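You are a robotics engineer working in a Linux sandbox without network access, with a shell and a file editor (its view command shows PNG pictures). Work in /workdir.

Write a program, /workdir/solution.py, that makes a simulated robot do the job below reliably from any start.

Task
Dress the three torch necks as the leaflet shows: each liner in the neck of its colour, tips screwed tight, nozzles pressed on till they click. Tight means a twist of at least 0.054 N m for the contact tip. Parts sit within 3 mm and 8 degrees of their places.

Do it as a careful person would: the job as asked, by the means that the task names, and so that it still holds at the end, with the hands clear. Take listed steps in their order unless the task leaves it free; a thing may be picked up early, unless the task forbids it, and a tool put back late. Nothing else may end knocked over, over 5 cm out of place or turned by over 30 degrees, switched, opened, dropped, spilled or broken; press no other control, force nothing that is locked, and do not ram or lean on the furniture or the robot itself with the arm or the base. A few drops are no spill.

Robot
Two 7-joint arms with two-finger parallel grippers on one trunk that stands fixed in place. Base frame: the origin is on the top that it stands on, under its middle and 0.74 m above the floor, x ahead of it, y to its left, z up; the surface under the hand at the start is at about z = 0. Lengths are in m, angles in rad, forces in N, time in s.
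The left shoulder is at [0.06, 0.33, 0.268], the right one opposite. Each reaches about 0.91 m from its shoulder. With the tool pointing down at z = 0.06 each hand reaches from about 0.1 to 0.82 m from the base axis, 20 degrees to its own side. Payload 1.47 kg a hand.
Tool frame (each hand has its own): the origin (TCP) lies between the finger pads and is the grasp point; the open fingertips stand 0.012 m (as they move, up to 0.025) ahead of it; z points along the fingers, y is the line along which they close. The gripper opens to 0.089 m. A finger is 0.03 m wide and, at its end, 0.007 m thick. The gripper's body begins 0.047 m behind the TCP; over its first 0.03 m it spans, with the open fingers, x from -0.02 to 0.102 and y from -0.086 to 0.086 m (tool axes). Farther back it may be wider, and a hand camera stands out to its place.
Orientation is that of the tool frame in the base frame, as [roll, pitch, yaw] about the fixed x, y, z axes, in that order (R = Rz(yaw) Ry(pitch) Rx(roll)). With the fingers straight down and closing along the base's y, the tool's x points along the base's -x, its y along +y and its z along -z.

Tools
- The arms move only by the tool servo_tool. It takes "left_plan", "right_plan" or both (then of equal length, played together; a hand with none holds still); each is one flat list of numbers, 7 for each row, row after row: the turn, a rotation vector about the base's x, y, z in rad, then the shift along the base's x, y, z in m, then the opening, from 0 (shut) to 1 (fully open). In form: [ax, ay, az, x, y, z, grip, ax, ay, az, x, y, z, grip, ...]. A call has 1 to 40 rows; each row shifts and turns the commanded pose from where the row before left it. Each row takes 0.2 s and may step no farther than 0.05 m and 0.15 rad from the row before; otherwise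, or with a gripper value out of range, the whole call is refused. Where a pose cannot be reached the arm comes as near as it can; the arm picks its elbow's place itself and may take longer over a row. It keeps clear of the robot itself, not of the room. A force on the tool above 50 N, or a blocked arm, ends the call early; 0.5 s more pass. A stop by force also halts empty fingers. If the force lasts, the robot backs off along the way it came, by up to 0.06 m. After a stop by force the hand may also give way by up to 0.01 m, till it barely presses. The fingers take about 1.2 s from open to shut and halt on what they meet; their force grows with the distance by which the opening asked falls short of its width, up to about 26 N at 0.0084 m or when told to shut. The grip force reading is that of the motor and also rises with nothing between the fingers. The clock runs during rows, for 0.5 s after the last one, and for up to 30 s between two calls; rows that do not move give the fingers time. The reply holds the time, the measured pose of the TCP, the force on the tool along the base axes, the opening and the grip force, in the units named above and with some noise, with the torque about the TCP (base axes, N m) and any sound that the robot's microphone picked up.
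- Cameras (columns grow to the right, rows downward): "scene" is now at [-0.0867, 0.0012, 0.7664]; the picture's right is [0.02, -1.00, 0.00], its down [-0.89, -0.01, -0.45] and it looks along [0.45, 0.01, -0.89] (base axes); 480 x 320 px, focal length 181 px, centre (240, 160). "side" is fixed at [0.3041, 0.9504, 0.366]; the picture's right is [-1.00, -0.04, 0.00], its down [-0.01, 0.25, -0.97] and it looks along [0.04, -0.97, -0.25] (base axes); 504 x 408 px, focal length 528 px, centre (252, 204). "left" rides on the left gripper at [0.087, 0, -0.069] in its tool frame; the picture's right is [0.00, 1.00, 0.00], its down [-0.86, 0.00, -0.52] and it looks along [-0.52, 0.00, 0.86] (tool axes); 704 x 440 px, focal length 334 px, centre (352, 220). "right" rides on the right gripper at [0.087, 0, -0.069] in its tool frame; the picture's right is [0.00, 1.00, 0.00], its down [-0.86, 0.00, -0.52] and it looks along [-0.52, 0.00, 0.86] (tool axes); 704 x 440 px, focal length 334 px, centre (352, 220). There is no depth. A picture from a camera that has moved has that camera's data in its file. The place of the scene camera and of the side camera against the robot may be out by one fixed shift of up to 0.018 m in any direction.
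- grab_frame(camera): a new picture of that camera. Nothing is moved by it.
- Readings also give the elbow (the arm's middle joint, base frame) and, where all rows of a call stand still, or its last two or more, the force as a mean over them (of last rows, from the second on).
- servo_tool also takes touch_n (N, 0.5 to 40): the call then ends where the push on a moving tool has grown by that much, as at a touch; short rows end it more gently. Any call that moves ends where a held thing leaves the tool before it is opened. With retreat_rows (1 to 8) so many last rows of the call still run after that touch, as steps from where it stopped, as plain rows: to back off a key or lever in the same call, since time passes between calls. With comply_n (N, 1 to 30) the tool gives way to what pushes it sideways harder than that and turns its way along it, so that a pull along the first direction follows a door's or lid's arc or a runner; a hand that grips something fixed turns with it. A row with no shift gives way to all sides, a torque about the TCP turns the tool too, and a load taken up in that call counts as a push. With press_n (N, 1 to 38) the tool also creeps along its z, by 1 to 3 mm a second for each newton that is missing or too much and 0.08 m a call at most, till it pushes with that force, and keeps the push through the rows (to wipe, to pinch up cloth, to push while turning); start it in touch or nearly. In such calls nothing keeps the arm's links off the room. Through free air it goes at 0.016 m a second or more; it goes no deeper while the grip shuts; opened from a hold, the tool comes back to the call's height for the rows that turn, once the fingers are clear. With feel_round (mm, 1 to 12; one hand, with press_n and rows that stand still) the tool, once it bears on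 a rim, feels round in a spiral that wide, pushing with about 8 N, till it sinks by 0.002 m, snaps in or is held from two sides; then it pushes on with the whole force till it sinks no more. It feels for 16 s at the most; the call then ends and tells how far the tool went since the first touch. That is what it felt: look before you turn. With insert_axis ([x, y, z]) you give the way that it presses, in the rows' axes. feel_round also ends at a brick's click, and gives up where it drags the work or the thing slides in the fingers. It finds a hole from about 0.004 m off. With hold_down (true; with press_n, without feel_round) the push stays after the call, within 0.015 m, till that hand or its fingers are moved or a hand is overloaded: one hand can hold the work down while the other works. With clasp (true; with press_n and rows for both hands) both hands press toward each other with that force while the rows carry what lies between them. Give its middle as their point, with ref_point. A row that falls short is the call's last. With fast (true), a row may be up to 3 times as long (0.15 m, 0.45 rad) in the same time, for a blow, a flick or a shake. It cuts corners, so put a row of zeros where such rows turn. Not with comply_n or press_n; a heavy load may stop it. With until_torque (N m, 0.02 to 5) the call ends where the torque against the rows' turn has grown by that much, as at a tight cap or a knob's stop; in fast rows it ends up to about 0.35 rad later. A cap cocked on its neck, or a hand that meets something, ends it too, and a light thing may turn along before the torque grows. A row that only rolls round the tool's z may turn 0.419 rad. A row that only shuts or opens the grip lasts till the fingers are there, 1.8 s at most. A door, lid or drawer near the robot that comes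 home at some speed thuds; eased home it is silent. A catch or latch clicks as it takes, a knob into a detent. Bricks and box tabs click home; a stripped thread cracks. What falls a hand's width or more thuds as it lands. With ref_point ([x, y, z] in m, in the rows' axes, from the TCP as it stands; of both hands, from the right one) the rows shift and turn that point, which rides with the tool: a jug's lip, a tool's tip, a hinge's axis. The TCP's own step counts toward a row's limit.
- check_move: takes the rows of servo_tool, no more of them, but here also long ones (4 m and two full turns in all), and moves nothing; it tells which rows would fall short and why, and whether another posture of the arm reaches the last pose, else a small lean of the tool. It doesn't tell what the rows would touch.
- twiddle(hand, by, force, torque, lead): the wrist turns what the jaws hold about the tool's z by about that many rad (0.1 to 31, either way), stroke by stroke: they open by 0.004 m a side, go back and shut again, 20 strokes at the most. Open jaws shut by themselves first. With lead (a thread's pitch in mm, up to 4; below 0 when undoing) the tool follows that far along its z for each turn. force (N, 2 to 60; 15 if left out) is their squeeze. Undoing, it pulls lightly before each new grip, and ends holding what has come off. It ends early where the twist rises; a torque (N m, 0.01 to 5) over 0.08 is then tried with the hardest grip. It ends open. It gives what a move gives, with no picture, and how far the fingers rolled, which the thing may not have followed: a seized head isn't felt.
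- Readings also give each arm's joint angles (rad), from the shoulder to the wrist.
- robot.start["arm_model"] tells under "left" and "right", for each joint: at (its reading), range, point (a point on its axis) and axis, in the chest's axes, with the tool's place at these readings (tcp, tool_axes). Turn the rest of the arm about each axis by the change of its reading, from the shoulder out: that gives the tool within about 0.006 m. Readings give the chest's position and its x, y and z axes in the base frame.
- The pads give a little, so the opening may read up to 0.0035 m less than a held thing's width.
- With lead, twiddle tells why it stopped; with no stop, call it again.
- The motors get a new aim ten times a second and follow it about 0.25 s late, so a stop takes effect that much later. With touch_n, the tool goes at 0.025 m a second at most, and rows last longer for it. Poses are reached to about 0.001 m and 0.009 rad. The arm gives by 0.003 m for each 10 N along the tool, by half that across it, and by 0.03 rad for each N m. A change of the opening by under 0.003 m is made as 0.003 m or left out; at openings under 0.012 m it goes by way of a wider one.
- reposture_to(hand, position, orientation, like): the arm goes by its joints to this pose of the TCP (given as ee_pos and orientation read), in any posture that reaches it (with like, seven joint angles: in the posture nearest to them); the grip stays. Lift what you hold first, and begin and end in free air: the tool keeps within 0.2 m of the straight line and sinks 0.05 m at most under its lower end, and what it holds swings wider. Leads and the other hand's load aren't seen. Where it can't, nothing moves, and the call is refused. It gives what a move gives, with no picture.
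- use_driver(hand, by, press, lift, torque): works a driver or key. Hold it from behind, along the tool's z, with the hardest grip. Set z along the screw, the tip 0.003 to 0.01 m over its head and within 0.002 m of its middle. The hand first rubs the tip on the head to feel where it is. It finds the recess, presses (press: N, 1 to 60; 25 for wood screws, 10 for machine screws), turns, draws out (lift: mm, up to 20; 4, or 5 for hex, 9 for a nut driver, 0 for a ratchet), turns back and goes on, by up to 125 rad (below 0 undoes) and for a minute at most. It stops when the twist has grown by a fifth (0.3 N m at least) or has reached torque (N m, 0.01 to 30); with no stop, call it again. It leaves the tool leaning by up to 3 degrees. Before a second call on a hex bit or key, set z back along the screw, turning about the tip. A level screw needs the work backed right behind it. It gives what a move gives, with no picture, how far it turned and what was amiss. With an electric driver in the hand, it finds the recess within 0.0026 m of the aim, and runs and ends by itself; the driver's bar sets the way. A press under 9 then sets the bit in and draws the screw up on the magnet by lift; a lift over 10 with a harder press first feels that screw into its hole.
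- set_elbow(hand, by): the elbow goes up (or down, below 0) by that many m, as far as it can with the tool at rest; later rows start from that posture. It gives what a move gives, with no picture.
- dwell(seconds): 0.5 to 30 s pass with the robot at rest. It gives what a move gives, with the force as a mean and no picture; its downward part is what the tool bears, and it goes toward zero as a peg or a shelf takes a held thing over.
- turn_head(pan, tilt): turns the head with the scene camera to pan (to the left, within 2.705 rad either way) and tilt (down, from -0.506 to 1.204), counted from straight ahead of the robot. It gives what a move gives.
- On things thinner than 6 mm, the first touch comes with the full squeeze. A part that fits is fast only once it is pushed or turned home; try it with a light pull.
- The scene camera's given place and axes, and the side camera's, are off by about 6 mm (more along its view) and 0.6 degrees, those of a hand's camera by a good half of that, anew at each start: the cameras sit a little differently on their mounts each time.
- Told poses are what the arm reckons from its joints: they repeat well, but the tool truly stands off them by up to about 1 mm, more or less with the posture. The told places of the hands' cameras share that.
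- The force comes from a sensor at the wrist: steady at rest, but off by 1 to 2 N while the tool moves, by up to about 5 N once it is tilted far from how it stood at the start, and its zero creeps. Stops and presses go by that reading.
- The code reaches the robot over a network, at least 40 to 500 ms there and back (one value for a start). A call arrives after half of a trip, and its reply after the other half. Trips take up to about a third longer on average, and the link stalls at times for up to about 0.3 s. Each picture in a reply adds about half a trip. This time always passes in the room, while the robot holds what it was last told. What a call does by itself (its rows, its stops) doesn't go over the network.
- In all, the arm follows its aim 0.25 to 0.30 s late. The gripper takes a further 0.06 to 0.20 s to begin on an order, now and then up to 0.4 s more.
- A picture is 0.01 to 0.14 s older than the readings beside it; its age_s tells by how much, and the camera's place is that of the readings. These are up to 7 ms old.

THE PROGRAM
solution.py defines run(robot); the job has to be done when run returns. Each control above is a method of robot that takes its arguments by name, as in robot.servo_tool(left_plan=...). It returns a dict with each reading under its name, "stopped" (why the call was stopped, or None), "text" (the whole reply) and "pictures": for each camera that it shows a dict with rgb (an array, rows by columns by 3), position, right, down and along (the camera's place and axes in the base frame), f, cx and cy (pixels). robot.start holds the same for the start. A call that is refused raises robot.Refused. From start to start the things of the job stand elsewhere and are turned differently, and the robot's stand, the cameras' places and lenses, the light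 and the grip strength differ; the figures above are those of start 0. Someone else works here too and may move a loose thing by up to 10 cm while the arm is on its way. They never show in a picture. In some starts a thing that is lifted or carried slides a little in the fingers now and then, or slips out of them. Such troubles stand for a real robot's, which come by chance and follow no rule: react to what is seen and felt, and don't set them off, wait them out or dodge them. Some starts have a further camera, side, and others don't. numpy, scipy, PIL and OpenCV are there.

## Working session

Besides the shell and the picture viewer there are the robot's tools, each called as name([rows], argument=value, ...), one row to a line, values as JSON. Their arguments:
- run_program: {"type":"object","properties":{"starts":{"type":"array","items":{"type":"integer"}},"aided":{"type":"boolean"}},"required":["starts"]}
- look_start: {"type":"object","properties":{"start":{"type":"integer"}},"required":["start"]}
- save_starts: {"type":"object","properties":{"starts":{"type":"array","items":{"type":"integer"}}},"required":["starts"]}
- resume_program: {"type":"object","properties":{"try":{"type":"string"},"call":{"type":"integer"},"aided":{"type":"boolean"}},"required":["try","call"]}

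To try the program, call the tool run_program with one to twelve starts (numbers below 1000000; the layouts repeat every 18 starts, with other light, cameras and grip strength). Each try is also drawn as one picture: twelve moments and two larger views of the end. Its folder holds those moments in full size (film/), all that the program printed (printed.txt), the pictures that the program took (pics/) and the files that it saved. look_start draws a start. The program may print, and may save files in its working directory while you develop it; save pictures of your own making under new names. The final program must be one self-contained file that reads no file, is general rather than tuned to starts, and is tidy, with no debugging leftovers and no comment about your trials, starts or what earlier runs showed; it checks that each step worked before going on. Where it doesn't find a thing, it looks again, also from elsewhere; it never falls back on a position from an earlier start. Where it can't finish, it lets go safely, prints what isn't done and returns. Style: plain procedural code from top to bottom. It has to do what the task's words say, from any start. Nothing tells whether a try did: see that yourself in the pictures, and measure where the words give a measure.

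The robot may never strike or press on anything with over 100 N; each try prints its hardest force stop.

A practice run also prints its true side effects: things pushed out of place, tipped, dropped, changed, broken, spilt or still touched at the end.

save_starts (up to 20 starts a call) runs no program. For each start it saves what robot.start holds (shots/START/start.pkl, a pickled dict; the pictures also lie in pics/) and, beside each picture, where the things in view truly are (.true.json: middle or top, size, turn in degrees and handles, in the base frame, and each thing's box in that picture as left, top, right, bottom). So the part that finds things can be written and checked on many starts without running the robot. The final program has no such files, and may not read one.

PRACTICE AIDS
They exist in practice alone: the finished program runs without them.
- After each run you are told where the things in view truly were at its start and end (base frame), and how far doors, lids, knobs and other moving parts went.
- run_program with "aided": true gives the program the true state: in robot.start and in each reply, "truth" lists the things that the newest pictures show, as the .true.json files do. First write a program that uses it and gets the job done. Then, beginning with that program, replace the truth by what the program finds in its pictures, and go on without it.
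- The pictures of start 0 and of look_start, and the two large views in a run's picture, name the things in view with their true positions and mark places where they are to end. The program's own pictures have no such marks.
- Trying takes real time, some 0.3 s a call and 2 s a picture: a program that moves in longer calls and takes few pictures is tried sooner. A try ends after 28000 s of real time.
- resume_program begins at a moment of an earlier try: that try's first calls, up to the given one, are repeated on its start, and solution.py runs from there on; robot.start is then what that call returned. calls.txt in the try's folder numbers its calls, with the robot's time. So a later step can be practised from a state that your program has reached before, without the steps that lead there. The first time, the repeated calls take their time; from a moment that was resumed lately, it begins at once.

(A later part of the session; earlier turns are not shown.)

```bash
cd /workdir; cat src/75_looking.py src/80_handling.py
```

```text
# ---------------------------------------------------------------- looking

# The first look round with the left hand: point looked at, the camera's bearing, rise and distance, and the opening.
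SURVEY = [((0.42, 0.30), 0.0, 1.4, 0.46, OPEN), ((0.36, 0.08), 1.2, 1.25, 0.48, 0.045),
          ((0.12, 0.12), 0.0, 1.1, 0.5, 0.03), ((0.25, 0.42), -0.7, 1.2, 0.48, OPEN)]


def snap(job, hand):
    """A picture from a hand's camera, with the shapes of the robot that may hide things in it."""
    view = make_view(job["robot"].grab_frame(camera=hand)["pictures"][hand], CAMERA, opening(job, hand))
    view["hand"] = hand
    view["boxes"] = (placed(view["tool"], gripper_boxes(view["width"])[:7])
                     + placed(tool_pose(job, other(hand)), gripper_boxes(opening(job, other(hand)))))
    view["balls"] = [(centre, size + 8 * MM) for name, arm in job["arms"].items()
                     for centre, size, link, real
                     in zip(arm_balls(arm, joints_of(job, name))[0], arm["radii"], arm["links"], arm["real"])
                     if real and (link < 5 or name != hand)]
    return view


def prepare(job, view, boxes):
    """Give a view its camera's true place and tint, and the boxes that hide things in it."""
    view["camera"], view["tint"] = view["tool"] @ job["mounts"][view["hand"]], job["tints"].get(view["hand"])
    view["depth"] = depth_picture(view, view["boxes"] + boxes, view["balls"])
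    return view


def look(job, hand, neck=None):
    return prepare(job, snap(job, hand), room_boxes(job, neck=neck, loose=False))


def looking_pose(point, bearing, rise, distance):
    """The tool's pose in which its camera looks at the point from this side, this steeply and from this far."""
    along = -np.cos(rise) * heading(bearing) - np.sin(rise) * Z
    return pose(frame(along, np.cross(heading(bearing), Z)), point - distance * along) @ inverse(CAMERA)


def hidden_share(eyes, probes, boxes, balls):
    """For each eye, the share of the probe points that it can't see."""
    directions, distances = unit(probes - eyes[:, None]), norm(probes - eyes[:, None])
    nearest = np.min([box_hits(eyes[:, None], directions, T, half) for T, half in boxes], axis=0)
    hidden = nearest < distances - 1 * MM
    for centre, size in balls:
        along = ((centre - eyes)[:, None] * directions).sum(-1)
        hidden |= (along > 0) & (along < distances) & (norm(centre - eyes)[:, None] ** 2 - along ** 2 < size ** 2)
    return hidden.mean(1)


def go_to_best(job, hand, targets, postures, costs):
    """Take the arm to the cheapest target that it has a free way to; the target's index."""
    for _ in range(4):
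        k = costs.argmin()
        route = np.isfinite(costs[k]) and free_way(job, hand, postures[k])
        if route:
            follow_route(job, hand, route, targets[k])
            return k
        costs = np.where(norm(postures - postures[k]) < 0.5, np.inf, costs)
    raise Trouble(f"the {hand} arm finds no place to work from")


def rate_looks(job, hand, probes, rises, distances, liking, body, neck=None, sweep=()):
    """Poses from which a camera sees the probes, with postures and costs; `liking` rates the lines of sight."""
    point, boxes = probes.mean(0), room_boxes(job) + list(sweep)
    rows = list(product(np.arange(0, 2 * np.pi, np.pi / 12), rises, distances))
    targets = np.array([looking_pose(point, *row) for row in rows])
    eyes = (targets @ CAMERA)[:, :3, 3]
    screens = room_boxes(job, neck=neck, loose=False) + body[0]
    costs = (8 * hidden_share(eyes, probes, screens, zip(*body[1:])) + liking(unit(eyes - point))
             + [0.4 * rises.index(rise) + 0.6 * distances.index(distance) for _, rise, distance in rows])
    return (targets, *rate_poses(job, hand, targets, costs, np.zeros(3), OPEN_GRIPPER, boxes, body, clear=0.012))


def look_at(job, point, distances=(0.22, 0.28, 0.35), shun=(), neck=None):
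    """A view of the place from whichever hand has the best one, and not along the shunned lines of sight."""
    probes = point + np.vstack([0.02 * heading(np.arange(6.0)), np.zeros(3)])
    plans = {}
    for hand in HANDS:
        body = arm_body(job, other(hand), job["park"][other(hand)])
        plans[hand] = rate_looks(job, hand, probes, (1.0, 1.25, 0.75), distances, lambda sights: sum(
            (4 * ramp(sights @ sight, 0.7, 1) for sight in shun), 0 * sights[:, 0]), body, neck)
    hand = min(HANDS, key=lambda hand: plans[hand][2].min())
    park(job, other(hand))
    go_to_best(job, hand, *plans[hand])
    set_grip(job, hand, OPEN)
    return look(job, hand, neck)


def survey(job):
    """Calibrate the hand cameras, and find the necks, the things around them and the parts."""
    views = []
    for shift in ((0, 0), (-0.05, 0.06), (0.03, -0.08)):
        for hand in HANDS:
            arm, side = job["arms"][hand], np.sign(job["arms"][hand]["foot"][1])
            park(job, other(hand))
            for spot, bearing, rise, distance, width in SURVEY:
                target = looking_pose(np.append(np.add(spot, shift) * [1, side], 0), side * bearing, rise, distance)[None]
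                joints, reached = solve_joints(arm, target, elbow_up_seeds(arm, target, 0))
                route = reached[0] and joint_margin(arm, joints[0]) > 0.02 and free_way(job, hand, joints[0])
                if route:
                    follow_route(job, hand, route, target[0])
                    set_grip(job, hand, width)
                    views.append(snap(job, hand))
            own = [dict(view, camera=view["tool"] @ CAMERA) for view in views if view["hand"] == hand]
            job["mounts"][hand] = camera_mount(own)[0]
            job["tints"][hand] = table_tint([prepare(job, view, job["stand"]) for view in own])
        ready = [prepare(job, dict(view), job["stand"]) for view in views]
        necks, block, leaflet = find_necks(ready), find_block(ready), find_leaflet(ready)
        if necks and block and leaflet:
            break
    if not necks:
        raise Trouble("the necks aren't to be seen")
    centre = np.mean(list(necks.values()), axis=0)
    leaflet = leaflet or box(pose(p=centre), [0.13, -0.4, 0], [0.5, 0.4, 0.3])
    job["necks"], job["block"] = necks, block
    fixture = fixture_boxes(ready, necks)
    job["ledges"] = [fixture[:2]] + [[block]] * bool(block)
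    job["furniture"] = fixture + bound_boxes(centre) + [leaflet] + [block] * bool(block)
    for view in ready:
        update_parts(job, prepare(job, view, room_boxes(job, loose=False)))


# ---------------------------------------------------------------- keeping track of the loose parts

def evidence(fit):
    return 0.55 * float(ramp(fit, 0.2, 0.8))


def update_parts(job, view):
    """Let a view confirm, move, add or strike off parts; a part's "fit" is how far it is believed in."""
    found = detect_parts(view, job["block"], [(part["kind"], part["pose"]) for part in job["parts"]])
    found = [(fit, kind, T) for fit, kind, T in found
             if unit(eye(view) - middle(kind, T))[2] > np.interp(norm(eye(view) - T[:3, 3]), [0.2, 0.26], [0.25, 0.5])]
    for part in job["parts"]:
        kind, centre = part["kind"], middle(part["kind"], part["pose"])
        away, part["seen"] = norm(centre - eye(view)), 0.0
        same = [entry for entry in found if entry[1] == kind and norm(middle(kind, entry[2]) - centre) < 0.008 + 0.2 * length(kind)]
        if same:
            fit, _, T = same[0]
            found = [entry for entry in found if entry is not same[0]]
            part["fit"], part["seen"] = 1 - (1 - part["fit"]) * (1 - evidence(fit)), fit
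            detail = fit * unit(eye(view) - centre)[2] / away
            if detail > 0.8 * part["detail"] or (away < 0.22 and fit > 0.6):
                part["pose"], part["detail"] = T, detail
        elif away < 0.6 and eye(view)[2] > 0.55 * away:
            probes = apply(part["pose"], grid([-1, 1], [-1, 1], [0.5, 1]).reshape(-1, 3) * [radius(kind), radius(kind), length(kind)])
            if in_sight(view, probes).mean() > 0.8:
                if part["fit"] >= SURE:
                    note_loss(job, kind, centre)
                part["fit"] *= 0.2 if away < 0.35 else 0.6
    job["parts"] = [part for part in job["parts"] if part["fit"] > 0.07]
    for fit, kind, T in found:
        job["parts"].append({"kind": kind, "pose": T, "fit": evidence(fit), "seen": fit, "detail": 0.7 * fit / norm(T[:3, 3] - eye(view))})
    for part in sorted(job["parts"], key=lambda part: part["seen"]):
        if any(entry["seen"] > max(0.5, part["seen"]) and overlap(part["kind"], part["pose"], entry["kind"], entry["pose"]) for entry in job["parts"]):
            forget(job, part)


def forget(job, part):
    job["parts"] = [entry for entry in job["parts"] if entry is not part]


def examine(job, part):
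    """Look at a doubtful part from two sides, and either learn how it lies or strike it off."""
    kind, centre = part["kind"], middle(part["kind"], part["pose"])
    views = [look_at(job, centre)]
    views.append(look_at(job, centre, shun=[unit(eye(views[0]) - centre)]))
    for view in views:
        update_parts(job, view)
    T, fit = free_fit(views, kind, part["pose"])
    resting = np.mean([follow(view, kind, part["pose"])[0] for view in views])
    rivals = [entry for entry in job["parts"] if entry is not part and overlap(kind, T, entry["kind"], entry["pose"])]
    forget(job, part)
    if fit > max([0.35] + [entry["seen"] for entry in rivals if entry["kind"] != kind]):
        for entry in rivals:
            forget(job, entry)
        lies_flat = resting > fit - 0.05 and norm(as_row(kind, T)[:3] - middle(kind, part["pose"])) < 3 * MM
        job["parts"].append(dict(part, pose=part["pose"] if lies_flat else T, fit=0.9, detail=fit / 0.22, examined=True))


def believed(job, kind):
    return [part for part in job["parts"] if part["kind"] == kind and part["fit"] > SURE]


def note_loss(job, kind, place):
    job["lost"].insert(0, (kind, place * [1, 1, 0]))
    job["tours"].pop(kind, None)


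def search_tour(job, kind):
    """Places to look at, nearest to where such parts were lost first; each with its number of views and its ledges."""
    centre = job["necks"]["red"]
    lost = np.array([place for name, place in job["lost"] if name == kind][:3] or [centre])
    table = centre + grid(np.arange(-0.32, 0.3, 0.15), np.arange(-0.54, 0.55, 0.155), [0.01]).reshape(-1, 3)
    stops = [(0.2 * bool(k) - 0.1, place, 3, []) for k, place in enumerate(lost)] + [(0, spot, 1, []) for spot in table]
    stops += [(0.1, ledges[-1][0][:3, 3], 3, ledges) for ledges in job["ledges"]]
    return [stop[1:] for stop in sorted(stops, key=lambda stop: stop[0] + norm(lost - stop[1]).min())]


def suspect(job, fit, kind, T):
    """Note a part that is yet to be confirmed, unless one is known in that place."""
    if not any(part["kind"] == kind and overlap(kind, T, kind, part["pose"]) for part in job["parts"]):
        job["parts"].append({"kind": kind, "pose": T, "fit": 0.35, "seen": fit, "detail": fit / 0.4})


def scan(job, kind, spot, count, ledges):
    """Look at a place from several sides, till a part of this kind shows."""
    views = []
    while len(views) < count and not believed(job, kind):
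        shun = [unit(eye(view) - spot) for view in views] or [unit(job["random"].normal(size=3) + Z)]
        views.append(look_at(job, spot, (0.3, 0.36, 0.24), shun))
        update_parts(job, views[-1])
        for fit, _, T in standing_nozzles(views[-1]) if kind == "nozzle" else []:
            if fit > 0.45:
                suspect(job, fit, kind, T)
    if ledges and len(views) == count:
        fit, T = sift(views, kind, ledges)
        if fit > 0.3:
            job["parts"].append({"kind": kind, "pose": T, "fit": 0.4, "seen": fit, "detail": fit / 0.3})


def search(job, kind):
    """Go on with the tour of the table till a part of this kind is found, and examine what may be one."""
    if kind not in job["tours"]:
        job["tours"][kind] = search_tour(job, kind) * 2
    tour, spot, least = job["tours"][kind], np.zeros(3), 0.25
    while tour and not believed(job, kind):
        doubtful = [part for part in job["parts"] if part["kind"] == kind and part["fit"] > least
                    and part.get("due", 0) <= job["scans"]]
        try:
            if doubtful:
                part = max(doubtful, key=lambda part: part["fit"] - 0.5 * norm(part["pose"][:3, 3] - spot))
                part["due"], least = job["scans"] + 4, 0.25
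                examine(job, part)
            else:
                spot, least, job["scans"] = tour[0][0], 0, job["scans"] + 1
                scan(job, kind, *tour.pop(0))
        except Trouble:
            make_safe(job)


# ---------------------------------------------------------------- taking parts up, passing them over, putting them down

def back_from(T, distance):
    return shifted(T, -distance * T[:3, 2])


def grip(job, hand, kind, T, use, width):
    """Shut the fingers on a part that lies at T and should be this wide; whether they hold it."""
    least, most = (0.45 if use == "shift" else 0.7) * width - 0.5 * MM, max(width + 3.5 * MM, opening(job, hand) - 0.013)
    set_grip(job, hand, 0)
    felt = opening(job, hand)
    if not least < felt < most:
        return False
    U = inverse(tool_pose(job, hand)) @ T
    axis, centre = U[:3, 2], middle(kind, U)
    axis = unit(axis * ([1, 0, 1] if abs(axis[1]) < 0.7 else [0, 1, 0]))
    U = pose(swing(U[:3, 2], axis) @ U[:3, :3], centre * [1, 0, 1] - axis * length(kind) / 2)
    job["held"][hand] = {"kind": kind, "pose": U, "width": felt, "use": use, "troubles": 0}
    return True


def let_go(job, hand, slack=0.012):
    job["held"][hand] = None
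    set_grip(job, hand, opening(job, hand) + slack)


def choose_grasp(job, kind):
    """The part of this kind that is the easiest to take, or else one that lies in its way; and the grasp."""
    search(job, kind)
    if not believed(job, kind):
        raise Hopeless(f"no {kind} is to be found")
    plans = [(part, plan_grasp(job, part)) for part in believed(job, kind)]
    part, grasp = min(plans, key=lambda plan: plan[1]["cost"] + 8 * (1 - plan[0]["fit"]) if plan[1] else np.inf)
    if grasp:
        return part, grasp
    if plan_grasp(job | {"parts": []}, part):
        for neighbour in sorted(job["parts"], key=lambda entry: norm(entry["pose"][:3, 3] - part["pose"][:3, 3]))[1:4]:
            grasp = neighbour["fit"] > SURE and plan_grasp(job, neighbour)
            if grasp:
                return neighbour, grasp
    part["fit"] = SURE
    raise Trouble(f"the {kind} can't be got at")


def hover_over(job, part, grasp):
    """Bring a hand before the part and look again, till the grasp suits what is seen; that grasp."""
    for _ in range(4):
        hand, kind = grasp["hand"], part["kind"]
        park(job, other(hand))
        set_grip(job, hand, grasp["opening"])
        travel(job, hand, grasp["joints"], back_from(grasp["tool"], APPROACH))
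        update_parts(job, look(job, hand))
        if part["seen"] < (0.25 if part.get("examined") else 0.4):
            part["fit"] = min(part["fit"], SURE)
            raise Trouble(f"the {kind} isn't as it was seen before")
        again = plan_grasp(job, part, near=(hand, grasp["tool"]))
        if again is None:
            break
        if (again["hand"] == hand and np.abs(again["joints"] - grasp["joints"]).max() < 0.35
                and norm(again["tool"][:3, 3] - grasp["tool"][:3, 3]) < 0.015):
            return again
        grasp = again
    raise Trouble(f"no grasp suits the {part['kind']}")


def pick(job, wanted):
    """Take up a part of this kind, or one that has to be put aside first."""
    part, grasp = choose_grasp(job, wanted)
    grasp = hover_over(job, part, grasp)
    kind, hand, target = part["kind"], grasp["hand"], grasp["tool"]
    set_grip(job, hand, grasp["opening"])
    move(job, hand, back_from(target, APPROACH - 0.01))
    if not can_move(job, hand, target):
        raise Trouble(f"the {hand} arm can't reach the {kind}")
    part["fit"] = SURE
    if not move(job, hand, target, 0.005, touch_n=5) and norm(tool_pose(job, hand)[:3, 3] - target[:3, 3]) > 2 * MM:
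        raise Trouble(f"the fingers met something on their way to the {kind}")
    settle(job, hand, np.zeros(3), target[:3, 3])
    if "liner" in kind and abs(part["pose"][2, 2]) < 0.05 and not move_by(job, hand, -4 * MM * Z, 0.0006, touch_n=2):
        move_by(job, hand, (finger_end(grasp["width"]) - finger_end(grasp["opening"]) + 0.8 * MM) * Z)
    if not grip(job, hand, kind, grasp["pose"], grasp["use"] if kind == wanted else "shift", grasp["width"]):
        set_grip(job, hand, grasp["opening"])
        raise Trouble(f"the fingers missed the {kind}")
    forget(job, part)
    if "liner" in kind and abs(part["pose"][2, 2]) > 0.95:
        move_by(job, hand, 0.024 * Z, 0.008)
    move(job, hand, back_from(job["aim"][hand], APPROACH), 0.015)


def gauge(job, hand, views):
    """Find from both hands' views how a part truly sits in the fingers; the fit."""
    held = job["held"][hand]
    kind, expected = held["kind"], held["pose"]
    tool = views[HANDS.index(hand)]["camera"] @ inverse(job["mounts"][hand])
    centre = middle(kind, expected)
    slide = np.array([3 * MM, 3 * MM, min(0.1, 2.5 * length(kind))])

    def place(x, swell=0):
        T = tool @ pose(turn([x[4], x[2], x[5]]), centre + [x[0], x[3], x[1]]) @ shifted(expected, -centre)
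        return T @ np.diag([1 + swell, 1 + swell, 1, 1])

    def score(xs):
        rows = np.hstack([apply(tool, centre + np.outer(xs[:, 0], X) + np.outer(xs[:, 1], Z)),
                          turn(np.outer(xs[:, 2], Y)) @ expected[:3, 2] @ tool[:3, :3].T])
        return np.mean([outline_fit(view, kind, rows, False) for view in views], axis=0) - 0.05 * np.sqrt(norm(xs / slide))

    tries = np.random.default_rng(0).normal(size=(2400, 3)) * slide * np.linspace(0, 3, 2400)[:, None]
    first, fit = climb(score, tries, slide / 4, 4, 100)
    first = np.pad(first, (0, 5))
    items = [(view, solid_edges(kind), lambda x, k=k: place(first + x, x[6 + k])) for k, view in enumerate(views)]
    x, _ = fit_edges(items, [*slide / 4, 0.3 * MM, 0.008, 0.008, 0.03, 0.03], (2.5, 2, 1.5, 1.5))
    held["pose"] = inverse(tool) @ place(first + x)
    return fit


def taking_pose(kind, T, giver, side):
    """The other hand's grasp of the part's top, with its fingers at right angles to the giver's."""
    width = 2 * np.interp(BARE[kind] + 2 * MM, *profile(kind).T)
    return tool_at(frame(-T[:3, 2], side * giver[:3, 1]), apply(T, BARE[kind] * Z), 0, 0, width), width


def clear_spots(job):
    """Places on the table before the robot, and how far each is from everything."""
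    spots = grid(np.arange(0.15, 0.4, 0.03), np.arange(-0.33, 0.34, 0.03), [0.0]).reshape(-1, 3)
    return spots, point_gaps(spots, room_boxes(job)).min(1)


def plan_passing(job, giver):
    """Where the giver shows the part, and from which side the other hand takes it."""
    held, taker = job["held"][giver], other(giver)
    kind, toward = held["kind"], np.sign(job["arms"][taker]["foot"][1])
    spots, room = clear_spots(job)
    central = (np.abs(spots[:, 1]) < 0.16) & (spots[:, 0] > 0.2)
    shows, costs = [], []
    for spot, gap in zip(spots[central][::2], room[central][::2]):
        for height, rise, swerve in product((0.1, 0.15, 0.21), (0.8, 0.55), (0, 0.4, -0.4)):
            axis = np.cos(rise) * heading(toward * np.pi / 2 + swerve) + np.sin(rise) * Z
            tool = frame(axis, -Z) @ frame(held["pose"][:3, 2], Z).T
            shows.append(pose(tool, spot + height * Z - tool @ middle(kind, held["pose"])))
            costs.append(8 * height + ramp(gap, 0.07, 0) + abs(swerve) + abs(rise - 0.8) + 3 * abs(spot[1]))
    shows, boxes = np.array(shows), room_boxes(job)
    postures, costs = rate_poses(job, giver, shows, costs, -0.05 * shows[:, :3, 2], hand_boxes(job, giver, held["width"] + 0.016),
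                                 boxes, arm_body(job, taker, job["park"][taker]), clear=0.012)
    plans = []
    for k in [k for k in np.argsort(costs)[:60] if np.isfinite(costs[k])]:
        joints = solve_joints(job["arms"][giver], shows[k][None], postures[k][None], 6)[0][0]
        takes, widths = zip(*(taking_pose(kind, shows[k] @ held["pose"], shows[k], side) for side in (1, -1)))
        takes = np.array([back_from(T, 0.02) for T in takes])
        body = (placed(shows[k], gripper_boxes(held["width"]))[4:], *arm_body(job, giver, joints)[1:])
        far, rated = rate_poses(job, taker, takes, [0, 0], -0.04 * takes[:, :3, 2], gripper_boxes(widths[0] + 0.016), boxes, body, clear=0.012)
        if np.isfinite(rated.min()):
            plans.append((costs[k] + rated.min(), k, joints, (1, -1)[rated.argmin()], far[rated.argmin()]))
        if len(plans) == 6:
            break
    for _, k, joints, side, far in sorted(plans, key=lambda plan: plan[:2])[:3]:
        route = free_way(job, giver, joints)
        if route:
            return shows[k], route, side, far
    raise Trouble(f"no room to pass the {kind} over")


def pass_over(job, giver):
    """Let the other hand take the part by its top."""
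    held, taker = job["held"][giver], other(giver)
    kind = held["kind"]
    park(job, taker)
    show, route, side, far = plan_passing(job, giver)
    follow_route(job, giver, route, show)
    target, width = taking_pose(kind, show @ held["pose"], show, side)
    set_grip(job, taker, width + 0.016)
    travel(job, taker, far, back_from(target, 0.06))
    gauge(job, giver, [look(job, hand) for hand in HANDS])
    T = tool_pose(job, giver) @ held["pose"]
    target, _ = taking_pose(kind, T, tool_pose(job, giver), side)
    fingers = placed(tool_pose(job, giver), gripper_boxes(held["width"]))
    depths = np.array([back_from(target, k * MM) for k in np.arange(0, 7, 0.5)])
    gaps = box_gaps(depths, gripper_boxes(width + 0.016) + finger_boxes(width), fingers)
    if gaps.max() < 1.5 * MM:
        held["use"] = "shift"
        raise Trouble(f"too little of the {kind} is bare")
    target = depths[(gaps >= 1.5 * MM).argmax()]
    move(job, taker, back_from(target, 0.035))
    if not move(job, taker, target, 0.004, touch_n=4):
        if norm(tool_pose(job, taker)[:3, 3] - target[:3, 3]) > 4 * MM:
            raise Trouble(f"the fingers met something on their way to the {kind}")
        move(job, taker, back_from(job["aim"][taker], 1 * MM))
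    if not grip(job, taker, kind, T, "fit", width):
        set_grip(job, taker, width + 0.016)
        raise Trouble(f"the fingers missed the {kind}")
    let_go(job, giver, 0.016)
    move(job, giver, back_from(job["aim"][giver], 0.05))


def put_down(job, hand):
    """Put the held part on a clear place where it is easy to take up again; rings and diffusers on an end."""
    held = job["held"][hand]
    kind, carried = held["kind"], gripper_boxes(held["width"] + 0.012) + finger_boxes(held["width"])
    spots, room = clear_spots(job)
    merit = 4 * ramp(room, 0.08, 0.02) + 12 * np.abs(norm(spots - job["arms"][hand]["foot"]) - 0.3)
    targets, costs = [], []
    for lean in np.radians(np.arange(-54, 55, 6)):
        R = turn(lean * Y) @ DOWN
        rise = min(1.0, abs(R[2] @ held["pose"][:3, 2]))
        height = rise * length(kind) / 2 + np.sqrt(1 - rise ** 2) * radius(kind)
        T = pose(R, height * Z - R @ middle(kind, held["pose"]))
        drop = max(0.0, 1 * MM - box_gaps(T[None], carried, [TABLE])[0])
        if kind in ("ring", "diffuser"):
            cost = 150 * (height + drop - length(kind) / 2) + 5 * (rise < 0.72)
        else:
            cost = 150 * (height + drop - radius(kind))
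        for k, yaw in product(np.argsort(merit)[:10], np.arange(0, 6.2, 0.39)):
            targets.append(pose(turn(yaw * Z), spots[k] + drop * Z) @ T)
            costs.append(merit[k] + cost + abs(lean) + 0.5 * abs(targets[-1][0, :3] @ held["pose"][:3, 2]))
    park(job, other(hand))
    postures, costs = rate_poses(job, hand, np.array(targets), costs, APPROACH * Z, carried, room_boxes(job),
                                 arm_body(job, other(hand)))
    target = targets[go_to_best(job, hand, np.array([shifted(T, APPROACH * Z) for T in targets]), postures, costs)]
    move(job, hand, shifted(target, 0.012 * Z), 0.01)
    move(job, hand, shifted(target, -3 * MM * Z), 0.002, touch_n=3)
    T = tool_pose(job, hand) @ held["pose"]
    let_go(job, hand)
    move_by(job, hand, APPROACH * Z)
    note_loss(job, kind, middle(kind, T))
    update_parts(job, look(job, hand))


def make_safe(job):
    """After a trouble: open what holds nothing, and draw each low hand back from whatever it is near."""
    for hand in sorted(HANDS, key=lambda hand: bool(job["held"][hand])):
        with suppress(Trouble):
            if not job["held"][hand] and job["grip"][hand] == 0:
                set_grip(job, hand, opening(job, hand) + 0.012)
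            T, carried = tool_pose(job, hand), hand_boxes(job, hand)
            boxes = room_boxes(job) + arm_body(job, other(hand))[0] + [TABLE]
            ways = [np.array([shifted(T, k * way) for k in (0, 0.01, 0.025, 0.04)]) for way in (Z, -T[:3, 2])]
            gaps = [box_gaps(way, carried, boxes) for way in ways]
            k = np.argmax([gap.sum() for gap in gaps])
            if gaps[k][0] < 0.012 or (T[2, 3] < 0.2 and gaps[k].min() > 0.01):
                job["aim"][hand] = T
                move(job, hand, ways[k][-1], 0.005, touch_n=15)
```

```bash
cd /workdir; cat src/90_job.py src/55_parts.py dev/debug.py dev/lg.sh dev/ed.py
```

```text
# ---------------------------------------------------------------- the job

def holder(job):
    return next((hand for hand in HANDS if job["held"][hand]), None)


def fetch(job, kind):
    """Get a part of this kind into a hand that holds it by its top; that hand."""
    for _ in range(5):
        if not holder(job):
            pick(job, kind)
        hand = holder(job)
        held = job["held"][hand]
        if held["use"] == "shift" or held["troubles"] > 2:
            put_down(job, hand)
        elif held["use"] == "pass":
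            pass_over(job, hand)
        else:
            return hand
    raise Trouble(f"the {kind} still lies awkwardly")


def take_note(job, trouble):
    """Shun the postures in which a trouble came up, and count it against the hold on the part."""
    print(f"{trouble}; trying again")
    if not isinstance(trouble, Slip):
        for hand, goal in job["goal"].items():
            job["failed"][hand].append(goal)
    if holder(job):
        job["held"][holder(job)]["troubles"] += 1


def untangle(job):
    """Take the empty hands away, first the one that is the farthest over on the other's side."""
    for hand in sorted(HANDS, key=lambda hand: tool_pose(job, hand)[1, 3] * job["arms"][hand]["foot"][1]):
        with suppress(Trouble):
            if not job["held"][hand]:
                park(job, hand)


def dress(job, kind, colour):
    """Put one part onto one neck, beginning anew from wherever a trouble leaves things.

    Where a part may be on the neck already, the neck is checked as often as `doubts` says before another is fetched.
    """
    job["failed"], doubts, hand = {hand: [] for hand in HANDS}, 0, None
    for _ in range(20):
        try:
            if doubts and not holder(job):
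                hand = other(hand)
                bring_to_neck(job, hand, kind, colour)
            else:
                hand, doubts = fetch(job, kind), 1
                bring_to_neck(job, hand, kind, colour)
                doubts = 2
                set_on(job, hand, colour)
            if finish(job, hand, kind, colour):
                job["dressed"][colour].append(kind)
                return
            print(f"the {kind} isn't to be seen on the {colour} neck")
            doubts -= 1
            if doubts:
                note_loss(job, kind, job["necks"][colour])
        except (Trouble, ValueError) as trouble:
            take_note(job, trouble)
            make_safe(job)
            if len(job["failed"]["left"]) > 1 and not isinstance(trouble, Slip):
                untangle(job)
    raise Hopeless(f"the {kind} for the {colour} neck gave too much trouble")


def let_go_safely(job):
    """Put down whatever is held, and take both hands away."""
    for hand in HANDS * 2:
        try:
            make_safe(job)
            if job["held"][hand]:
                put_down(job, hand)
            park(job, hand)
        except Trouble as trouble:
            print(trouble)


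def begin(robot):
    """All that is known at the start; till the table is seen, the room above it counts as taken."""
    arms = {hand: arm_model(robot.start, hand) for hand in HANDS}
    job = {"robot": robot, "reading": robot.start, "arms": arms, "stand": stand_boxes(arms),
           "park": {hand: park_posture(arms[hand]) for hand in HANDS},
           "furniture": [box(np.eye(4), [x, -1, 0], [1, 1, z]) for x, z in ((0.2, 0.18), (0.48, 0.28), (0.62, 1.5))],
           "block": None, "ledges": [], "necks": {}, "dressed": {colour: [] for colour in NECK_COLOURS},
           "parts": [], "lost": [], "tours": {}, "scans": 0, "goal": {}, "failed": {hand: [] for hand in HANDS}, "held": dict.fromkeys(HANDS),
           "random": np.random.default_rng(0), "mounts": {}, "tints": {}, "bias": {}, "grip": dict.fromkeys(HANDS, 1.0)}
    job["aim"] = {hand: tool_pose(job, hand) for hand in HANDS}
    return job


def run(robot):
    job = begin(robot)
    steps = {colour: [colour + " liner", "ring", "diffuser", "tip", "nozzle"] for colour in NECK_COLOURS}
    for _ in range(2):
        try:
            survey(job)
            break
        except (Trouble, ValueError) as trouble:
            print(trouble)
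            make_safe(job)
    for step, colour in product(range(5), job["necks"]):
        if len(job["dressed"][colour]) == step:
            try:
                dress(job, steps[colour][step], colour)
            except Hopeless as reason:
                print(reason)
                let_go_safely(job)
    let_go_safely(job)
    missing = [f"{kind} on the {colour} neck" for colour in steps for kind in steps[colour] if kind not in job["dressed"][colour]]
    print("Not done: " + ", ".join(missing) if missing else "All three necks are dressed.")


# ---------------------------------------------------------------- finding the loose parts

SURE = 0.45


def as_row(kind, T):
    """A pose as the row that the searches work on: the part's middle, then its axis."""
    return np.concatenate([middle(kind, T), T[:3, 2]])


def as_pose(kind, row):
    return pose(frame(row[3:]), row[:3] - unit(row[3:]) * length(kind) / 2)


def mirror_fit(view, feet, axes):
    """How well the view shows the room's light on plated nozzles where they mirror upward, and the table elsewhere."""
    heights = np.linspace(0.03, 0.97, 12) * length("nozzle")
    radii = np.interp(heights, *profile("nozzle").T)
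    sight = unit(eye(view) - feet - axes * length("nozzle") / 2)
    aside = unit(np.cross(axes, sight))
    sines = np.linspace(-0.93, 0.93, 12)[:, None]
    normals = sines * aside[:, None] + np.sqrt(1 - sines ** 2) * np.cross(aside, axes)[:, None]
    upward = 2 * (normals * sight[:, None]).sum(-1) * normals[..., 2] - sight[:, 2:]
    points = (feet[:, None] + heights[:, None] * axes[:, None])[:, :, None] + radii[:, None, None] * normals[:, None]
    weights = np.clip(5 * upward, -1, 1)[:, None] * in_sight(view, points)
    plain = sample(likeness(view, "plain"), project(view, points))
    return (weights * plain).mean((1, 2)) / 0.6 - (np.maximum(weights, 0) * (1 - plain)).mean((1, 2))


def mouth_fit(view, feet, axes):
    """How well the view shows the dark mouth of standing nozzles, which mirror the table everywhere else."""
    tops, around = (feet + length("nozzle") * axes)[:, None], heading(np.arange(8) * np.pi / 4)
    within, beyond = (sample(likeness(view, "dark"), project(view, tops + size * around)).mean(1) for size in (4 * MM, 10 * MM))
    centre = sample(likeness(view, "dark"), project(view, tops[:, 0]))
    return 0.8 * (within * centre - beyond) * ramp(axes[:, 2], 0.9, 1)


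def outline_fit(view, kind, rows, on_table=True, covers=()):
    """How well the part's edges, its colour and the table around it fit the view, for each row; 1 at best.

    `covers` are solids, as (kind, pose), that may hide some of it.
    """
    axes = frame(rows[:, 3:])
    feet = rows[:, :3] - axes[..., 2] * length(kind) / 2
    spacing = np.clip(4 * norm(rows[0, :3] - eye(view)) / view["f"], 2 * MM, 3.5 * MM)
    points, tangents, seen, bounding = contour(kind, np.einsum("ni,nij->nj", eye(view) - feet, axes), spacing)
    points, tangents = feet[:, None] + points @ axes.transpose(0, 2, 1), tangents @ axes.transpose(0, 2, 1)
    uv, normals = image_edges(view, points, tangents)
    for name, T in covers:
        seen = seen & ~inside_solid(name, apply(inverse(T), points), apply(inverse(T), eye(view))[None])
    shown = seen & in_sight(view, points)

    def mean(values, weights):
        least = (0.25 if not on_table else 0.6 if "liner" in kind else 0.85) * (weights * seen).sum(1)
        return (values * weights * shown).sum(1) / np.maximum((weights * shown).sum(1), least + 1e-6)

    doubled = np.stack([normals[..., 0] ** 2 - normals[..., 1] ** 2, 2 * normals[..., 0] * normals[..., 1]], -1)
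    edges = mean((sample(grain(view), uv) * doubled).sum(-1), np.where(bounding, 1, 0.5))
    if not on_table and kind in ("ring", "diffuser", "nozzle"):
        return edges
    inward = project(view, rows[:, :3])[:, None] - uv
    normals *= np.sign((normals * inward).sum(-1, keepdims=True))
    own, beyond = likeness(view, "warm" if kind == "tip" and not on_table else PAINT[kind]), uv - 2.5 * normals
    outer = sample(own, beyond)
    if on_table:
        bare = sample(view["depth"], beyond, cv2.INTER_NEAREST) > 8
        outer = np.where(bare, 1 - sample(likeness(view, "table"), beyond), outer)
    if kind == "nozzle":
        sheen = mirror_fit(view, feet, axes[..., 2]) + mouth_fit(view, feet, axes[..., 2])
        return (edges + sheen - mean(outer, bounding)) / 1.7
    inner = (sample(own, uv + 1.5 * normals) + sample(own, uv + 0.4 * inward)) / 2
    return (edges + mean(inner - outer, bounding)) / 2


def rests(kind):
    """The ways a part usually comes to rest: the height of its middle, and its axis' rise."""
    standing = (length(kind) / 2 + BLOCK_FLOOR * ("liner" in kind), 1)
    return [standing] * (kind != "nozzle") + [(radius(kind), 0)]


def best_rest(view, kind, uv):
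    """The resting pose near this pixel that fits the view best, as a row, and its fit."""
    found = []
    for height, rise in rests(kind):
        centre = on_level(view, uv, height)
        reach = 0.12 * length(kind) + 1.5 * MM
        axes = [rise * Z] if rise else heading(np.arange(0, 2 * np.pi, 0.2))
        spread = np.array([reach, reach, 0, 0, 0, 0] if rise else [reach, reach, 0, 0.15, 0.15, 0])
        starts = [np.concatenate([centre, axis]) for axis in axes]
        row, fit = climb(lambda rows: outline_fit(view, kind, rows), starts, spread, 4, 30 if rise else 48)
        if kind in ("tip", "nozzle") and not rise:
            row, fit = max((climb(lambda rows: outline_fit(view, kind, rows), [row * [1, 1, 1, k, k, k]], spread / 3, 3, 30)
                            for k in (1, -1)), key=lambda pair: pair[1])
        found.append((row, fit))
    return max(found, key=lambda pair: pair[1])


def blobs(view, kind, colour, covered):
    """The middles of the patches of this colour and of the part's size that nothing known explains."""
    mask = (likeness(view, colour) > 0.5) & ~covered
    mask = cv2.morphologyEx(mask.astype(np.uint8), cv2.MORPH_CLOSE, np.ones((3, 3)))
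    _, _, stats, centres = cv2.connectedComponentsWithStats(mask)
    for area, uv in zip(stats[1:, cv2.CC_STAT_AREA], centres[1:]):
        place = on_level(view, uv, radius(kind))
        away = norm(place - eye(view))
        size = area * (away / view["f"]) ** 2 / radius(kind) ** 2
        if 0.8 < size < 6 + 6 * length(kind) / radius(kind) and away < 0.7 and eye(view)[2] > 0.4 * away and in_picture(view, uv, 12):
            yield uv


def sift(views, kind, ledges):
    """The resting pose on the tops of these boxes that fits all the views best: its fit and the pose."""
    def score(rows):
        return np.mean([outline_fit(view, kind, rows) for view in views], axis=0)

    rows = []
    for (T, half), (height, rise) in product(ledges, rests(kind)["liner" in kind:]):
        places = grid(*(np.arange(-size, size, 2.5 * MM if rise else 4 * MM) for size in half[:2]), [half[2] + height])
        axes = [Z] if rise else heading(np.arange(0, np.pi * (1 + (kind in ("tip", "nozzle"))), 0.2))
        rows += [np.concatenate(pair) for pair in product(apply(T, places.reshape(-1, 3)), axes)]
    rows = np.array(rows)
    fits = np.concatenate([score(batch) for batch in np.array_split(rows, len(rows) // 2000 + 1)])
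    row, fit = max((climb(score, [row], np.array([2 * MM, 2 * MM, 0, 0.1, 0.1, 0]) * (1 - row[5] * np.repeat([0, 1], 3)), 4, 40)
                    for row in rows[np.argsort(-fits)[:12]]), key=lambda pair: pair[1])
    return fit, as_pose(kind, row)


def follow(view, kind, T):
    """The part near where it was known to be, if need be end for end: its fit and its pose."""
    swivel = 0.05 * (abs(T[2, 2]) < 0.95)
    spread = np.array([2 * MM, 2 * MM, 0, swivel, swivel, 0])
    row, fit = max((climb(lambda rows: outline_fit(view, kind, rows), [as_row(kind, T) * [1, 1, 1, k, k, k]], spread, 5, 40)
                    for k in ((1, -1) if swivel and kind in ("tip", "nozzle") else (1,))), key=lambda pair: pair[1])
    return fit, kind, as_pose(kind, row)


def detect_parts(view, block, known=()):
    """The parts that one view shows, as (fit, kind, pose), the best first; `known` are those to be expected."""
    clutter = view["depth"] < 8
    on_block = depth_picture(view, [block] if block else []) <= view["depth"]
    found = [follow(view, kind, T) for kind, T in known if in_picture(view, project(view, middle(kind, T)))]
    for kind in PAINT:
        for uv in blobs(view, kind, PAINT[kind], clutter & ~on_block if "liner" in kind else clutter):
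            row, fit = best_rest(view, kind, uv)
            found.append((fit, kind, as_pose(kind, row)))
    kept = []
    for fit, kind, T in sorted(found, key=lambda entry: -entry[0]):
        if fit > 0.2 and not any(overlap(kind, T, other, U) or (kind == other and "liner" in kind) for _, other, U in kept):
            kept.append((fit, kind, T))
    return kept


def standing_nozzles(view):
    """The dark spots that may be the mouths of standing nozzles, as (fit, kind, pose)."""
    feet = [on_level(view, uv, length("nozzle")) * [1, 1, 0] for uv in blobs(view, "diffuser", "dark", view["depth"] < 8)]
    return [follow(view, "nozzle", pose(p=foot)) for foot in feet if mouth_fit(view, foot[None], Z[None])[0] > 0.5]


def free_fit(views, kind, T):
    """The pose near this one, leaning any way, that fits the views best, and its fit."""
    def score(rows):
        rise = np.abs(unit(rows[:, 3:])[:, 2])
        lowest = rows[:, 2] - rise * length(kind) / 2 - np.sqrt(1 - rise ** 2) * radius(kind)
        return np.mean([outline_fit(view, kind, rows) for view in views], axis=0) - ramp(lowest, -1 * MM, -8 * MM)

    sight = unit(eye(views[0]) - middle(kind, T))
    axes = [np.cos(rise) * heading(angle) + np.sin(rise) * Z for rise in (-0.4, 0, 0.4, 0.8, 1.3) for angle in np.arange(0, 6.2, 0.35)]
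    starts = [np.concatenate([middle(kind, T) + k * sight, axis]) for k in np.arange(-0.024, 0.04, 0.004) for axis in axes]
    row, fit = climb(score, starts + [as_row(kind, T)], np.array([3 * MM] * 3 + [0.15] * 3), 7, 200)
    return as_pose(kind, row * ([1, 1, 1] + [-1 if row[5] < 0 and kind not in ("tip", "nozzle") else 1] * 3)), fit


def overlap(kind, T, other, U):
    """Whether two parts in these poses would take up the same room."""
    return min(point_gaps(middle(kind, T), [part_box(other, U)])[0], point_gaps(middle(other, U), [part_box(kind, T)])[0]) < 1 * MM


# ================================================================ dev only
import pickle as _pk, time as _tm, traceback as _tb
np.set_printoptions(suppress=True,linewidth=220)
_LOG=open('log.txt','w'); _S={'n':0,'truth':[],'k':0}
_T0=_tm.time()
def log(*a): print(*a,file=_LOG,flush=True)
def _mm(v,d=1): return (np.asarray(v)*1000).round(d)
def _kind(n): return n.replace(' wire','') if 'liner' in n else n.split()[-1]
def _near(kind,p):
    T=[t for t in _S['truth'] if _kind(t['name'])==kind]
    if not T: return ''
    t=min(T,key=lambda t:norm(np.array(t['centre'])-p)); return f"| truth d={_mm(np.array(t['centre'])-p)} tilt {t['tilt']} yaw {t['yaw']} z {t['foot_top_z']}"
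def _state(job): return {k:v for k,v in job.items() if k!='robot' and k!='reading'}|{'reading':{k:v for k,v in job['reading'].items() if k!='pictures'}}
def _err(h,r):
    if 'job' not in _S: return ''
    T=tool_pose({'reading':r},h); A=_S['job']['aim'][h]
    return 'e %s %s'%(_mm(T[:3,3]-A[:3,3]),_mm(rotvec(T[:3,:3]@A[:3,:3].T),0))
class _Robot:
    def __init__(s,r): s._r=r; s.start=r.start; s.Refused=r.Refused
    def __getattr__(s,name):
        def f(**kw):
            _S['n']+=1
            try: r=getattr(s._r,name)(**kw)
            except s._r.Refused as e: log(' ',_S['n'],name,'REFUSED',e); raise
            if 'truth' in r: _S['truth']=r['truth']
            if name=='grab_frame': _S['pic']=r['pictures'][kw['camera']]; log(' ',_S['n'],'pic',kw['camera']); return r
            if name=='check_move':
                if 'fall short' in r['text']: log('  check',r['text'][:300])
                return r
            h=kw.get('hand') or ('left' if 'left_plan' in kw else 'right' if 'right_plan' in kw else _S.get('h','left')); _S['h']=h
            extra=[l[:110].replace(': the force on the tool changed by as much as was asked; the commanded pose is now the measured one',' touch').replace(': the force on the tool changed by as much as was asked; the commanded pose is now',' touch') for l in r['text'].split('\n') if l and not l.startswith(('left_','right_','clock','chest','head','left joints','right joints','hardest press','stops so far'))]
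            opt={k:v for k,v in kw.items() if k in('touch_n','press_n','feel_round','torque','until_torque')}
            log(' ',_S['n'],name[:5],h[0],r['clock'],_mm(r[h+'_ee_pos']),'F',r[h+'_ft_force'],'Tz',r[h+'_ft_torque'][2],'w',r[h+'_grip_width'],opt or '',_err(h,r),
                np.round(r[h+'_joint angles'],2) if any('reach' in e or 'block' in e for e in extra) or (name=='reposture_to' and np.abs(np.array(kw['like'])-r[h+'_joint angles']).max()>.15) else '',extra or '')
            return r
        return f
def _wrap(name,after=None,before=None):
    f=globals()[name]
    def g(*a,**k):
        t=_tm.process_time()
        if before: before(*a,**k)
        else: log(name,*[x for x in a if isinstance(x,(str,float))])
        r=f(*a,**k)
        if after: after(r,*a,**k)
        return r
    globals()[name]=g
def _dump(tag,*things):
    def slim(x):
        if isinstance(x,dict) and 'rgb' in x: return {k:v for k,v in x.items() if k in('tool','camera','width','f','centre','hand','boxes','balls','tint','n')}
        if isinstance(x,dict) and 'robot' in x: return _state(x)
        if isinstance(x,list): return [slim(y) for y in x]
        return x
    with open('dump.pkl','ab') as f: _pk.dump((tag,_S['n'],[slim(x) for x in things],_S['truth']),f)
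_nop=lambda *a,**k:None
_wrap('snap',lambda r,*a:r.update(n=_S['n']),_nop)
_wrap('sift',lambda r,views,kind,L:log('   sift %.2f'%r[0],_mm(middle(kind,r[1])),r[1][:3,2].round(2),_near(kind,middle(kind,r[1]))),lambda views,kind,L:_dump('sift',views,kind,L,_S['job']))
_wrap('scan',None,lambda job,kind,spot,count,L:log('scan',_mm(spot,0),count,len(L)))
for _n in('pick','pass_over','put_down','bring_to_neck','set_on','finish','push_home','screw_tight','make_safe','examine'): _wrap(_n)
def _b(job,kind,colour): log('=====',kind,colour,'after call',_S['n'],'cpu',round(_tm.process_time()),'wall',round(_tm.time()-_T0)); _S['k']=0; _dump('dress',job,kind,colour)
_wrap('dress',None,_b); _wrap('begin',lambda r,*a:_S.update(job=r),_nop)
def _a(r,job):
    log('necks',{c:_mm(p[:2]) for c,p in job['necks'].items()})
    for p in sorted(job['parts'],key=lambda p:p['kind']): log('   part',p['kind'],_mm(middle(p['kind'],p['pose']),0),p['pose'][:3,2].round(2),round(p['fit'],2))
_wrap('survey',_a)
def _a(r,job,view):
    if view['n']>40:
        for p in job['parts']:
            c=middle(p['kind'],p['pose'])
            if p['seen'] and (norm(c-eye(view))<.19 or p['fit']<SURE): log('   part',p['kind'],_mm(c),'yaw %.0f rise %.2f'%(np.degrees(np.arctan2(p['pose'][1,2],p['pose'][0,2])),p['pose'][2,2]),'seen %.2f fit %.2f'%(p['seen'],p['fit']),_near(p['kind'],c))
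_wrap('update_parts',_a,lambda job,view:_dump('update',job,view))
_wrap('plan_grasp',lambda g,job,part,**k:log('   plan',part['kind'],_mm(middle(part['kind'],part['pose'])[:2],0),g and (g['use'],g['hand'],round(float(g['cost']),1),'tilt %.0f'%np.degrees(np.arccos(-g['tool'][2,2])))),_nop)
def _a(r,job,hand,views):
    H=job['held'][hand]; T=shifted(tool_pose(job,hand),job['bias'].get(hand,0))@H['pose']; c=middle(H['kind'],T)
    log('   gauge fit %.2f'%r,'in tool',_mm(H['pose'][:3,3]),H['pose'][:3,2].round(3),'moved',_mm(H['pose'][:3,3]-_S['was'][:3,3]),'foot',_mm(T[:3,3]),T[:3,2].round(3),'bias',{h[0]:_mm(b) for h,b in job['bias'].items()},_near(H['kind'],c))
def _b(job,hand,views): _S['was']=job['held'][hand]['pose']; _dump('gauge',job,hand,views)
_wrap('gauge',_a,_b)
_wrap('lower',lambda r,job,hand,*d:log('   lowered to',_mm(foot_of(job,hand)),_near(job['held'][hand]['kind'],foot_of(job,hand))),_nop)
_wrap('height_on_neck',lambda r,job,kind,colour,views:log('   lift',r and _mm(r),_near(kind,job['necks'][colour]+(SEATS[kind]+length(kind)/2)*Z)),lambda job,kind,colour,views:_dump('height',job,kind,colour,views))
_wrap('free_fit',lambda r,views,kind,T:log('   free fit %.2f'%r[1],_mm(middle(kind,r[0])),r[0][:3,2].round(2),_near(kind,middle(kind,r[0]))),lambda views,kind,T:_dump('free',views,kind,T))
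_print=print
def print(*a,**k):
    _print(*a,**k)
    if 'file' not in k:
        log('!!!',*a); _S['k']+=1
        if _S['k']>6 or isinstance(a[0],Hopeless): raise _Abort
class _Abort(BaseException): pass
_run=run
def run(robot):
    try: _run(_Robot(robot))
    except _Abort: pass
    except Exception: log("!!! CRASH",_tb.format_exc())
    finally: log('cpu',round(_tm.process_time()),'wall',round(_tm.time()-_T0))
#!/bin/bash
# lg.sh run [from-pattern] : condensed log
f=$(ls -d /workdir/runs/$1* | head -1)/log.txt
sed 's/  */ /g; s/array//g; s/ Tz [-0-9.]*//' $f | awk -v p="${2:-.}" '$0~p{f=1} f' | grep -vE ' pic |^(left|right)_|^chest|^head' | cut -c1-${3:-220}
import glob,sys
def rep(old,new,count=1):
    hits=[f for f in sorted(glob.glob('/workdir/src/*.py'))+['/workdir/dev/debug.py'] if old in open(f).read()]
    if len(hits)!=1 or (count==1 and open(hits[0]).read().count(old)!=1): print('!! FAILED',len(hits),repr(old[:70])); return
    s=open(hits[0]).read(); open(hits[0],'w').write(s.replace(old,new))
def fn(name,new):
    """replace a whole top-level function"""
    for f in sorted(glob.glob('/workdir/src/*.py')):
        s=open(f).read(); k=s.find('\ndef '+name+'(')
        if k>=0:
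            e=s.find('\n\n\n',k+1); e=len(s)-1 if e<0 else e
            open(f,'w').write(s[:k+1]+new.strip('\n')+s[e:] if new.strip() else s[:k-2]+s[e:]); return
    print('!! NO FUNCTION',name)
```

```bash
cd /workdir; ls runs | tail -30; grep -h -o "heard[^']*" runs/024*/log.txt | sort | uniq -c | sort -rn | head; for d in runs/024*58*; do awk '/===== nozzle/{f=1} f' $d/log.txt | grep -A9 push_home | sed 's/  */ /g' | cut -c1-260; done
```

```text
019_start26
019_start27
019_start28
019_start32
019_start34
019_start35
019_start38
019_start47
019_start49
019_start51
020_start4
021_start16
021_start8
021_start9
022_start8
023_start16
023_start8
023_start9
024_start19
024_start27
024_start47
024_start54
024_start57
024_start58
024_start59
024_start60
024_start66
024_start67
024_start68
024_start69
     36 heard: snap
      3 heard: thud
      1 heard: thud, thud
push_home right nozzle blue 0.0076131185757619185
 589 servo r 1350.8 [239. 84.9 201.8] F [0.4, 0.5, 0.4] Tz 0.02 w 0.0376 {'touch_n': 6} e [-0.3 0.3 -0.1] [ 5. -4. -0.] 
 590 servo r 1352.5 [238.9 84.9 202. ] F [0.3, 0.6, 0.6] Tz 0.02 w 0.0149 e [-0.4 0.3 0.1] [ 6. -4. 2.] 
 591 servo r 1355.1 [239.1 85.1 190. ] F [0.4, 0.3, 0.7] Tz 0.01 w 0.0149 {'touch_n': 3} e [-0.2 0.5 9.7] [ 6. -4. 2.] ['stopped in row 8 (right hand): the force on the tool changed by as much as was asked; the commanded pose now l']
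 592 servo r 1358.0 [241.2 86.4 182. ] F [-0.7, -8.2, 24.9] Tz 0.04 w 0.0165 {'press_n': 25} e [ 1.9 1.8 -8. ] [ 6. -10. 0.] ['heard: snap']
 593 servo r 1359.7 [239.3 85.1 197.6] F [0.4, 0.5, 0.3] Tz 0.01 w 0.0149 e [ -1.9 -1.3 -14.4] [ 1. 9. -0.] 
 594 servo r 1361.4 [239.2 85.2 197.6] F [0.4, 0.5, 0.2] Tz 0.01 w 0.0396 e [-0.1 0.1 0. ] [-1. 7. -0.] 
 595 servo r 1362.7 [239. 84.9 218.3] F [0.4, 0.4, 0.4] Tz 0.01 w 0.0396 e [-0.3 -0.2 0.3] [ 1. 9. -0.] 
 596 pic left
 597 pic right
--
push_home left nozzle red 0.005033444362273359
 652 servo l 1470.3 [239.9 0.8 199. ] F [-0.7, -0.3, -0.2] Tz 0.02 w 0.038 {'touch_n': 6} e [ 0.8 -0.2 -0.4] [-0. -1. 1.] 
 653 servo l 1472.0 [239.8 0.7 199.9] F [-0.8, -0.2, -0.2] Tz 0.01 w 0.0139 e [ 0.7 -0.3 0.5] [-0. -1. 1.] 
 654 servo l 1474.5 [240.2 0.8 188.2] F [-0.8, 0.0, 0.3] Tz 0.02 w 0.0139 {'touch_n': 3} e [ 1.1 -0.2 7.8] [-0. -1. 1.] ['stopped in row 8 (left hand): the force on the tool changed by as much as was asked; the commanded pose now li']
 655 servo l 1476.2 [240.8 -0.5 183.2] F [-1.2, 0.2, 0.2] Tz 0.02 w 0.0139 {'press_n': 25} e [ 1.7 -1.5 -5. ] [-2. -6. -1.] ['heard: snap', 'stopped in row 5 (left hand): the force on the tool passed its limit at 50 N (the readings are from after the ']
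 656 servo l 1477.9 [241.2 -0.8 213.3] F [-0.9, -0.2, -0.4] Tz 0.0 w 0.0139 e [ 0.4 -0.3 0.1] [-3. -1. -0.] 
 657 servo l 1479.6 [241.2 -0.8 213.1] F [-1.0, -0.2, -0.3] Tz 0.01 w 0.0399 e [ 0.4 -0.3 -0.1] [-2. -0. -0.] 
 658 servo l 1480.7 [241. -0.2 218.4] F [-0.9, -0.3, -0.3] Tz 0.01 w 0.0399 e [0.2 0.3 0.3] [-2. -0. -0.] 
 659 pic left
 660 pic right
--
push_home left nozzle yellow 0.0044979006866971375
 713 servo l 1585.7 [238.8 -84. 198.8] F [-0.7, -0.4, -0.5] Tz 0.02 w 0.0363 {'touch_n': 6} e [-0.4 0.1 -0.8] [ 2. -2. 1.] 
 714 servo l 1587.1 [238.9 -84. 199. ] F [-0.8, -0.3, -0.5] Tz 0.02 w 0.0145 e [-0.3 0.1 -0.6] [ 0. -2. 1.] 
 715 servo l 1589.7 [239.2 -84.4 188.1] F [-1.0, -0.2, -0.1] Tz 0.02 w 0.0145 {'touch_n': 3} e [ 0. -0.3 7. ] [ 0. -2. 1.] ['stopped in row 8 (left hand): the force on the tool changed by as much as was asked; the commanded pose now li']
 716 servo l 1592.6 [239.3 -87.8 182.8] F [-4.5, 4.9, 24.5] Tz 0.05 w 0.0152 {'press_n': 25} e [ 0.1 -3.7 -5.3] [-7. -5. 2.] ['heard: snap']
 717 servo l 1594.3 [238.8 -84.3 198.3] F [-0.7, -0.1, -0.5] Tz 0.02 w 0.0139 e [ -0.5 3.5 -14.5] [4. 2. 0.] 
 718 servo l 1596.0 [238.8 -84. 198.1] F [-0.8, -0.1, -0.6] Tz 0.02 w 0.0399 e [ 0. 0.3 -0.2] [6. 2. 0.] 
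 719 servo l 1597.3 [238.6 -84.1 217.8] F [-0.7, -0.2, -0.7] Tz 0.01 w 0.0399 e [-0.2 0.2 -0.4] [6. 2. 0.] 
 720 pic left
 721 pic right
```

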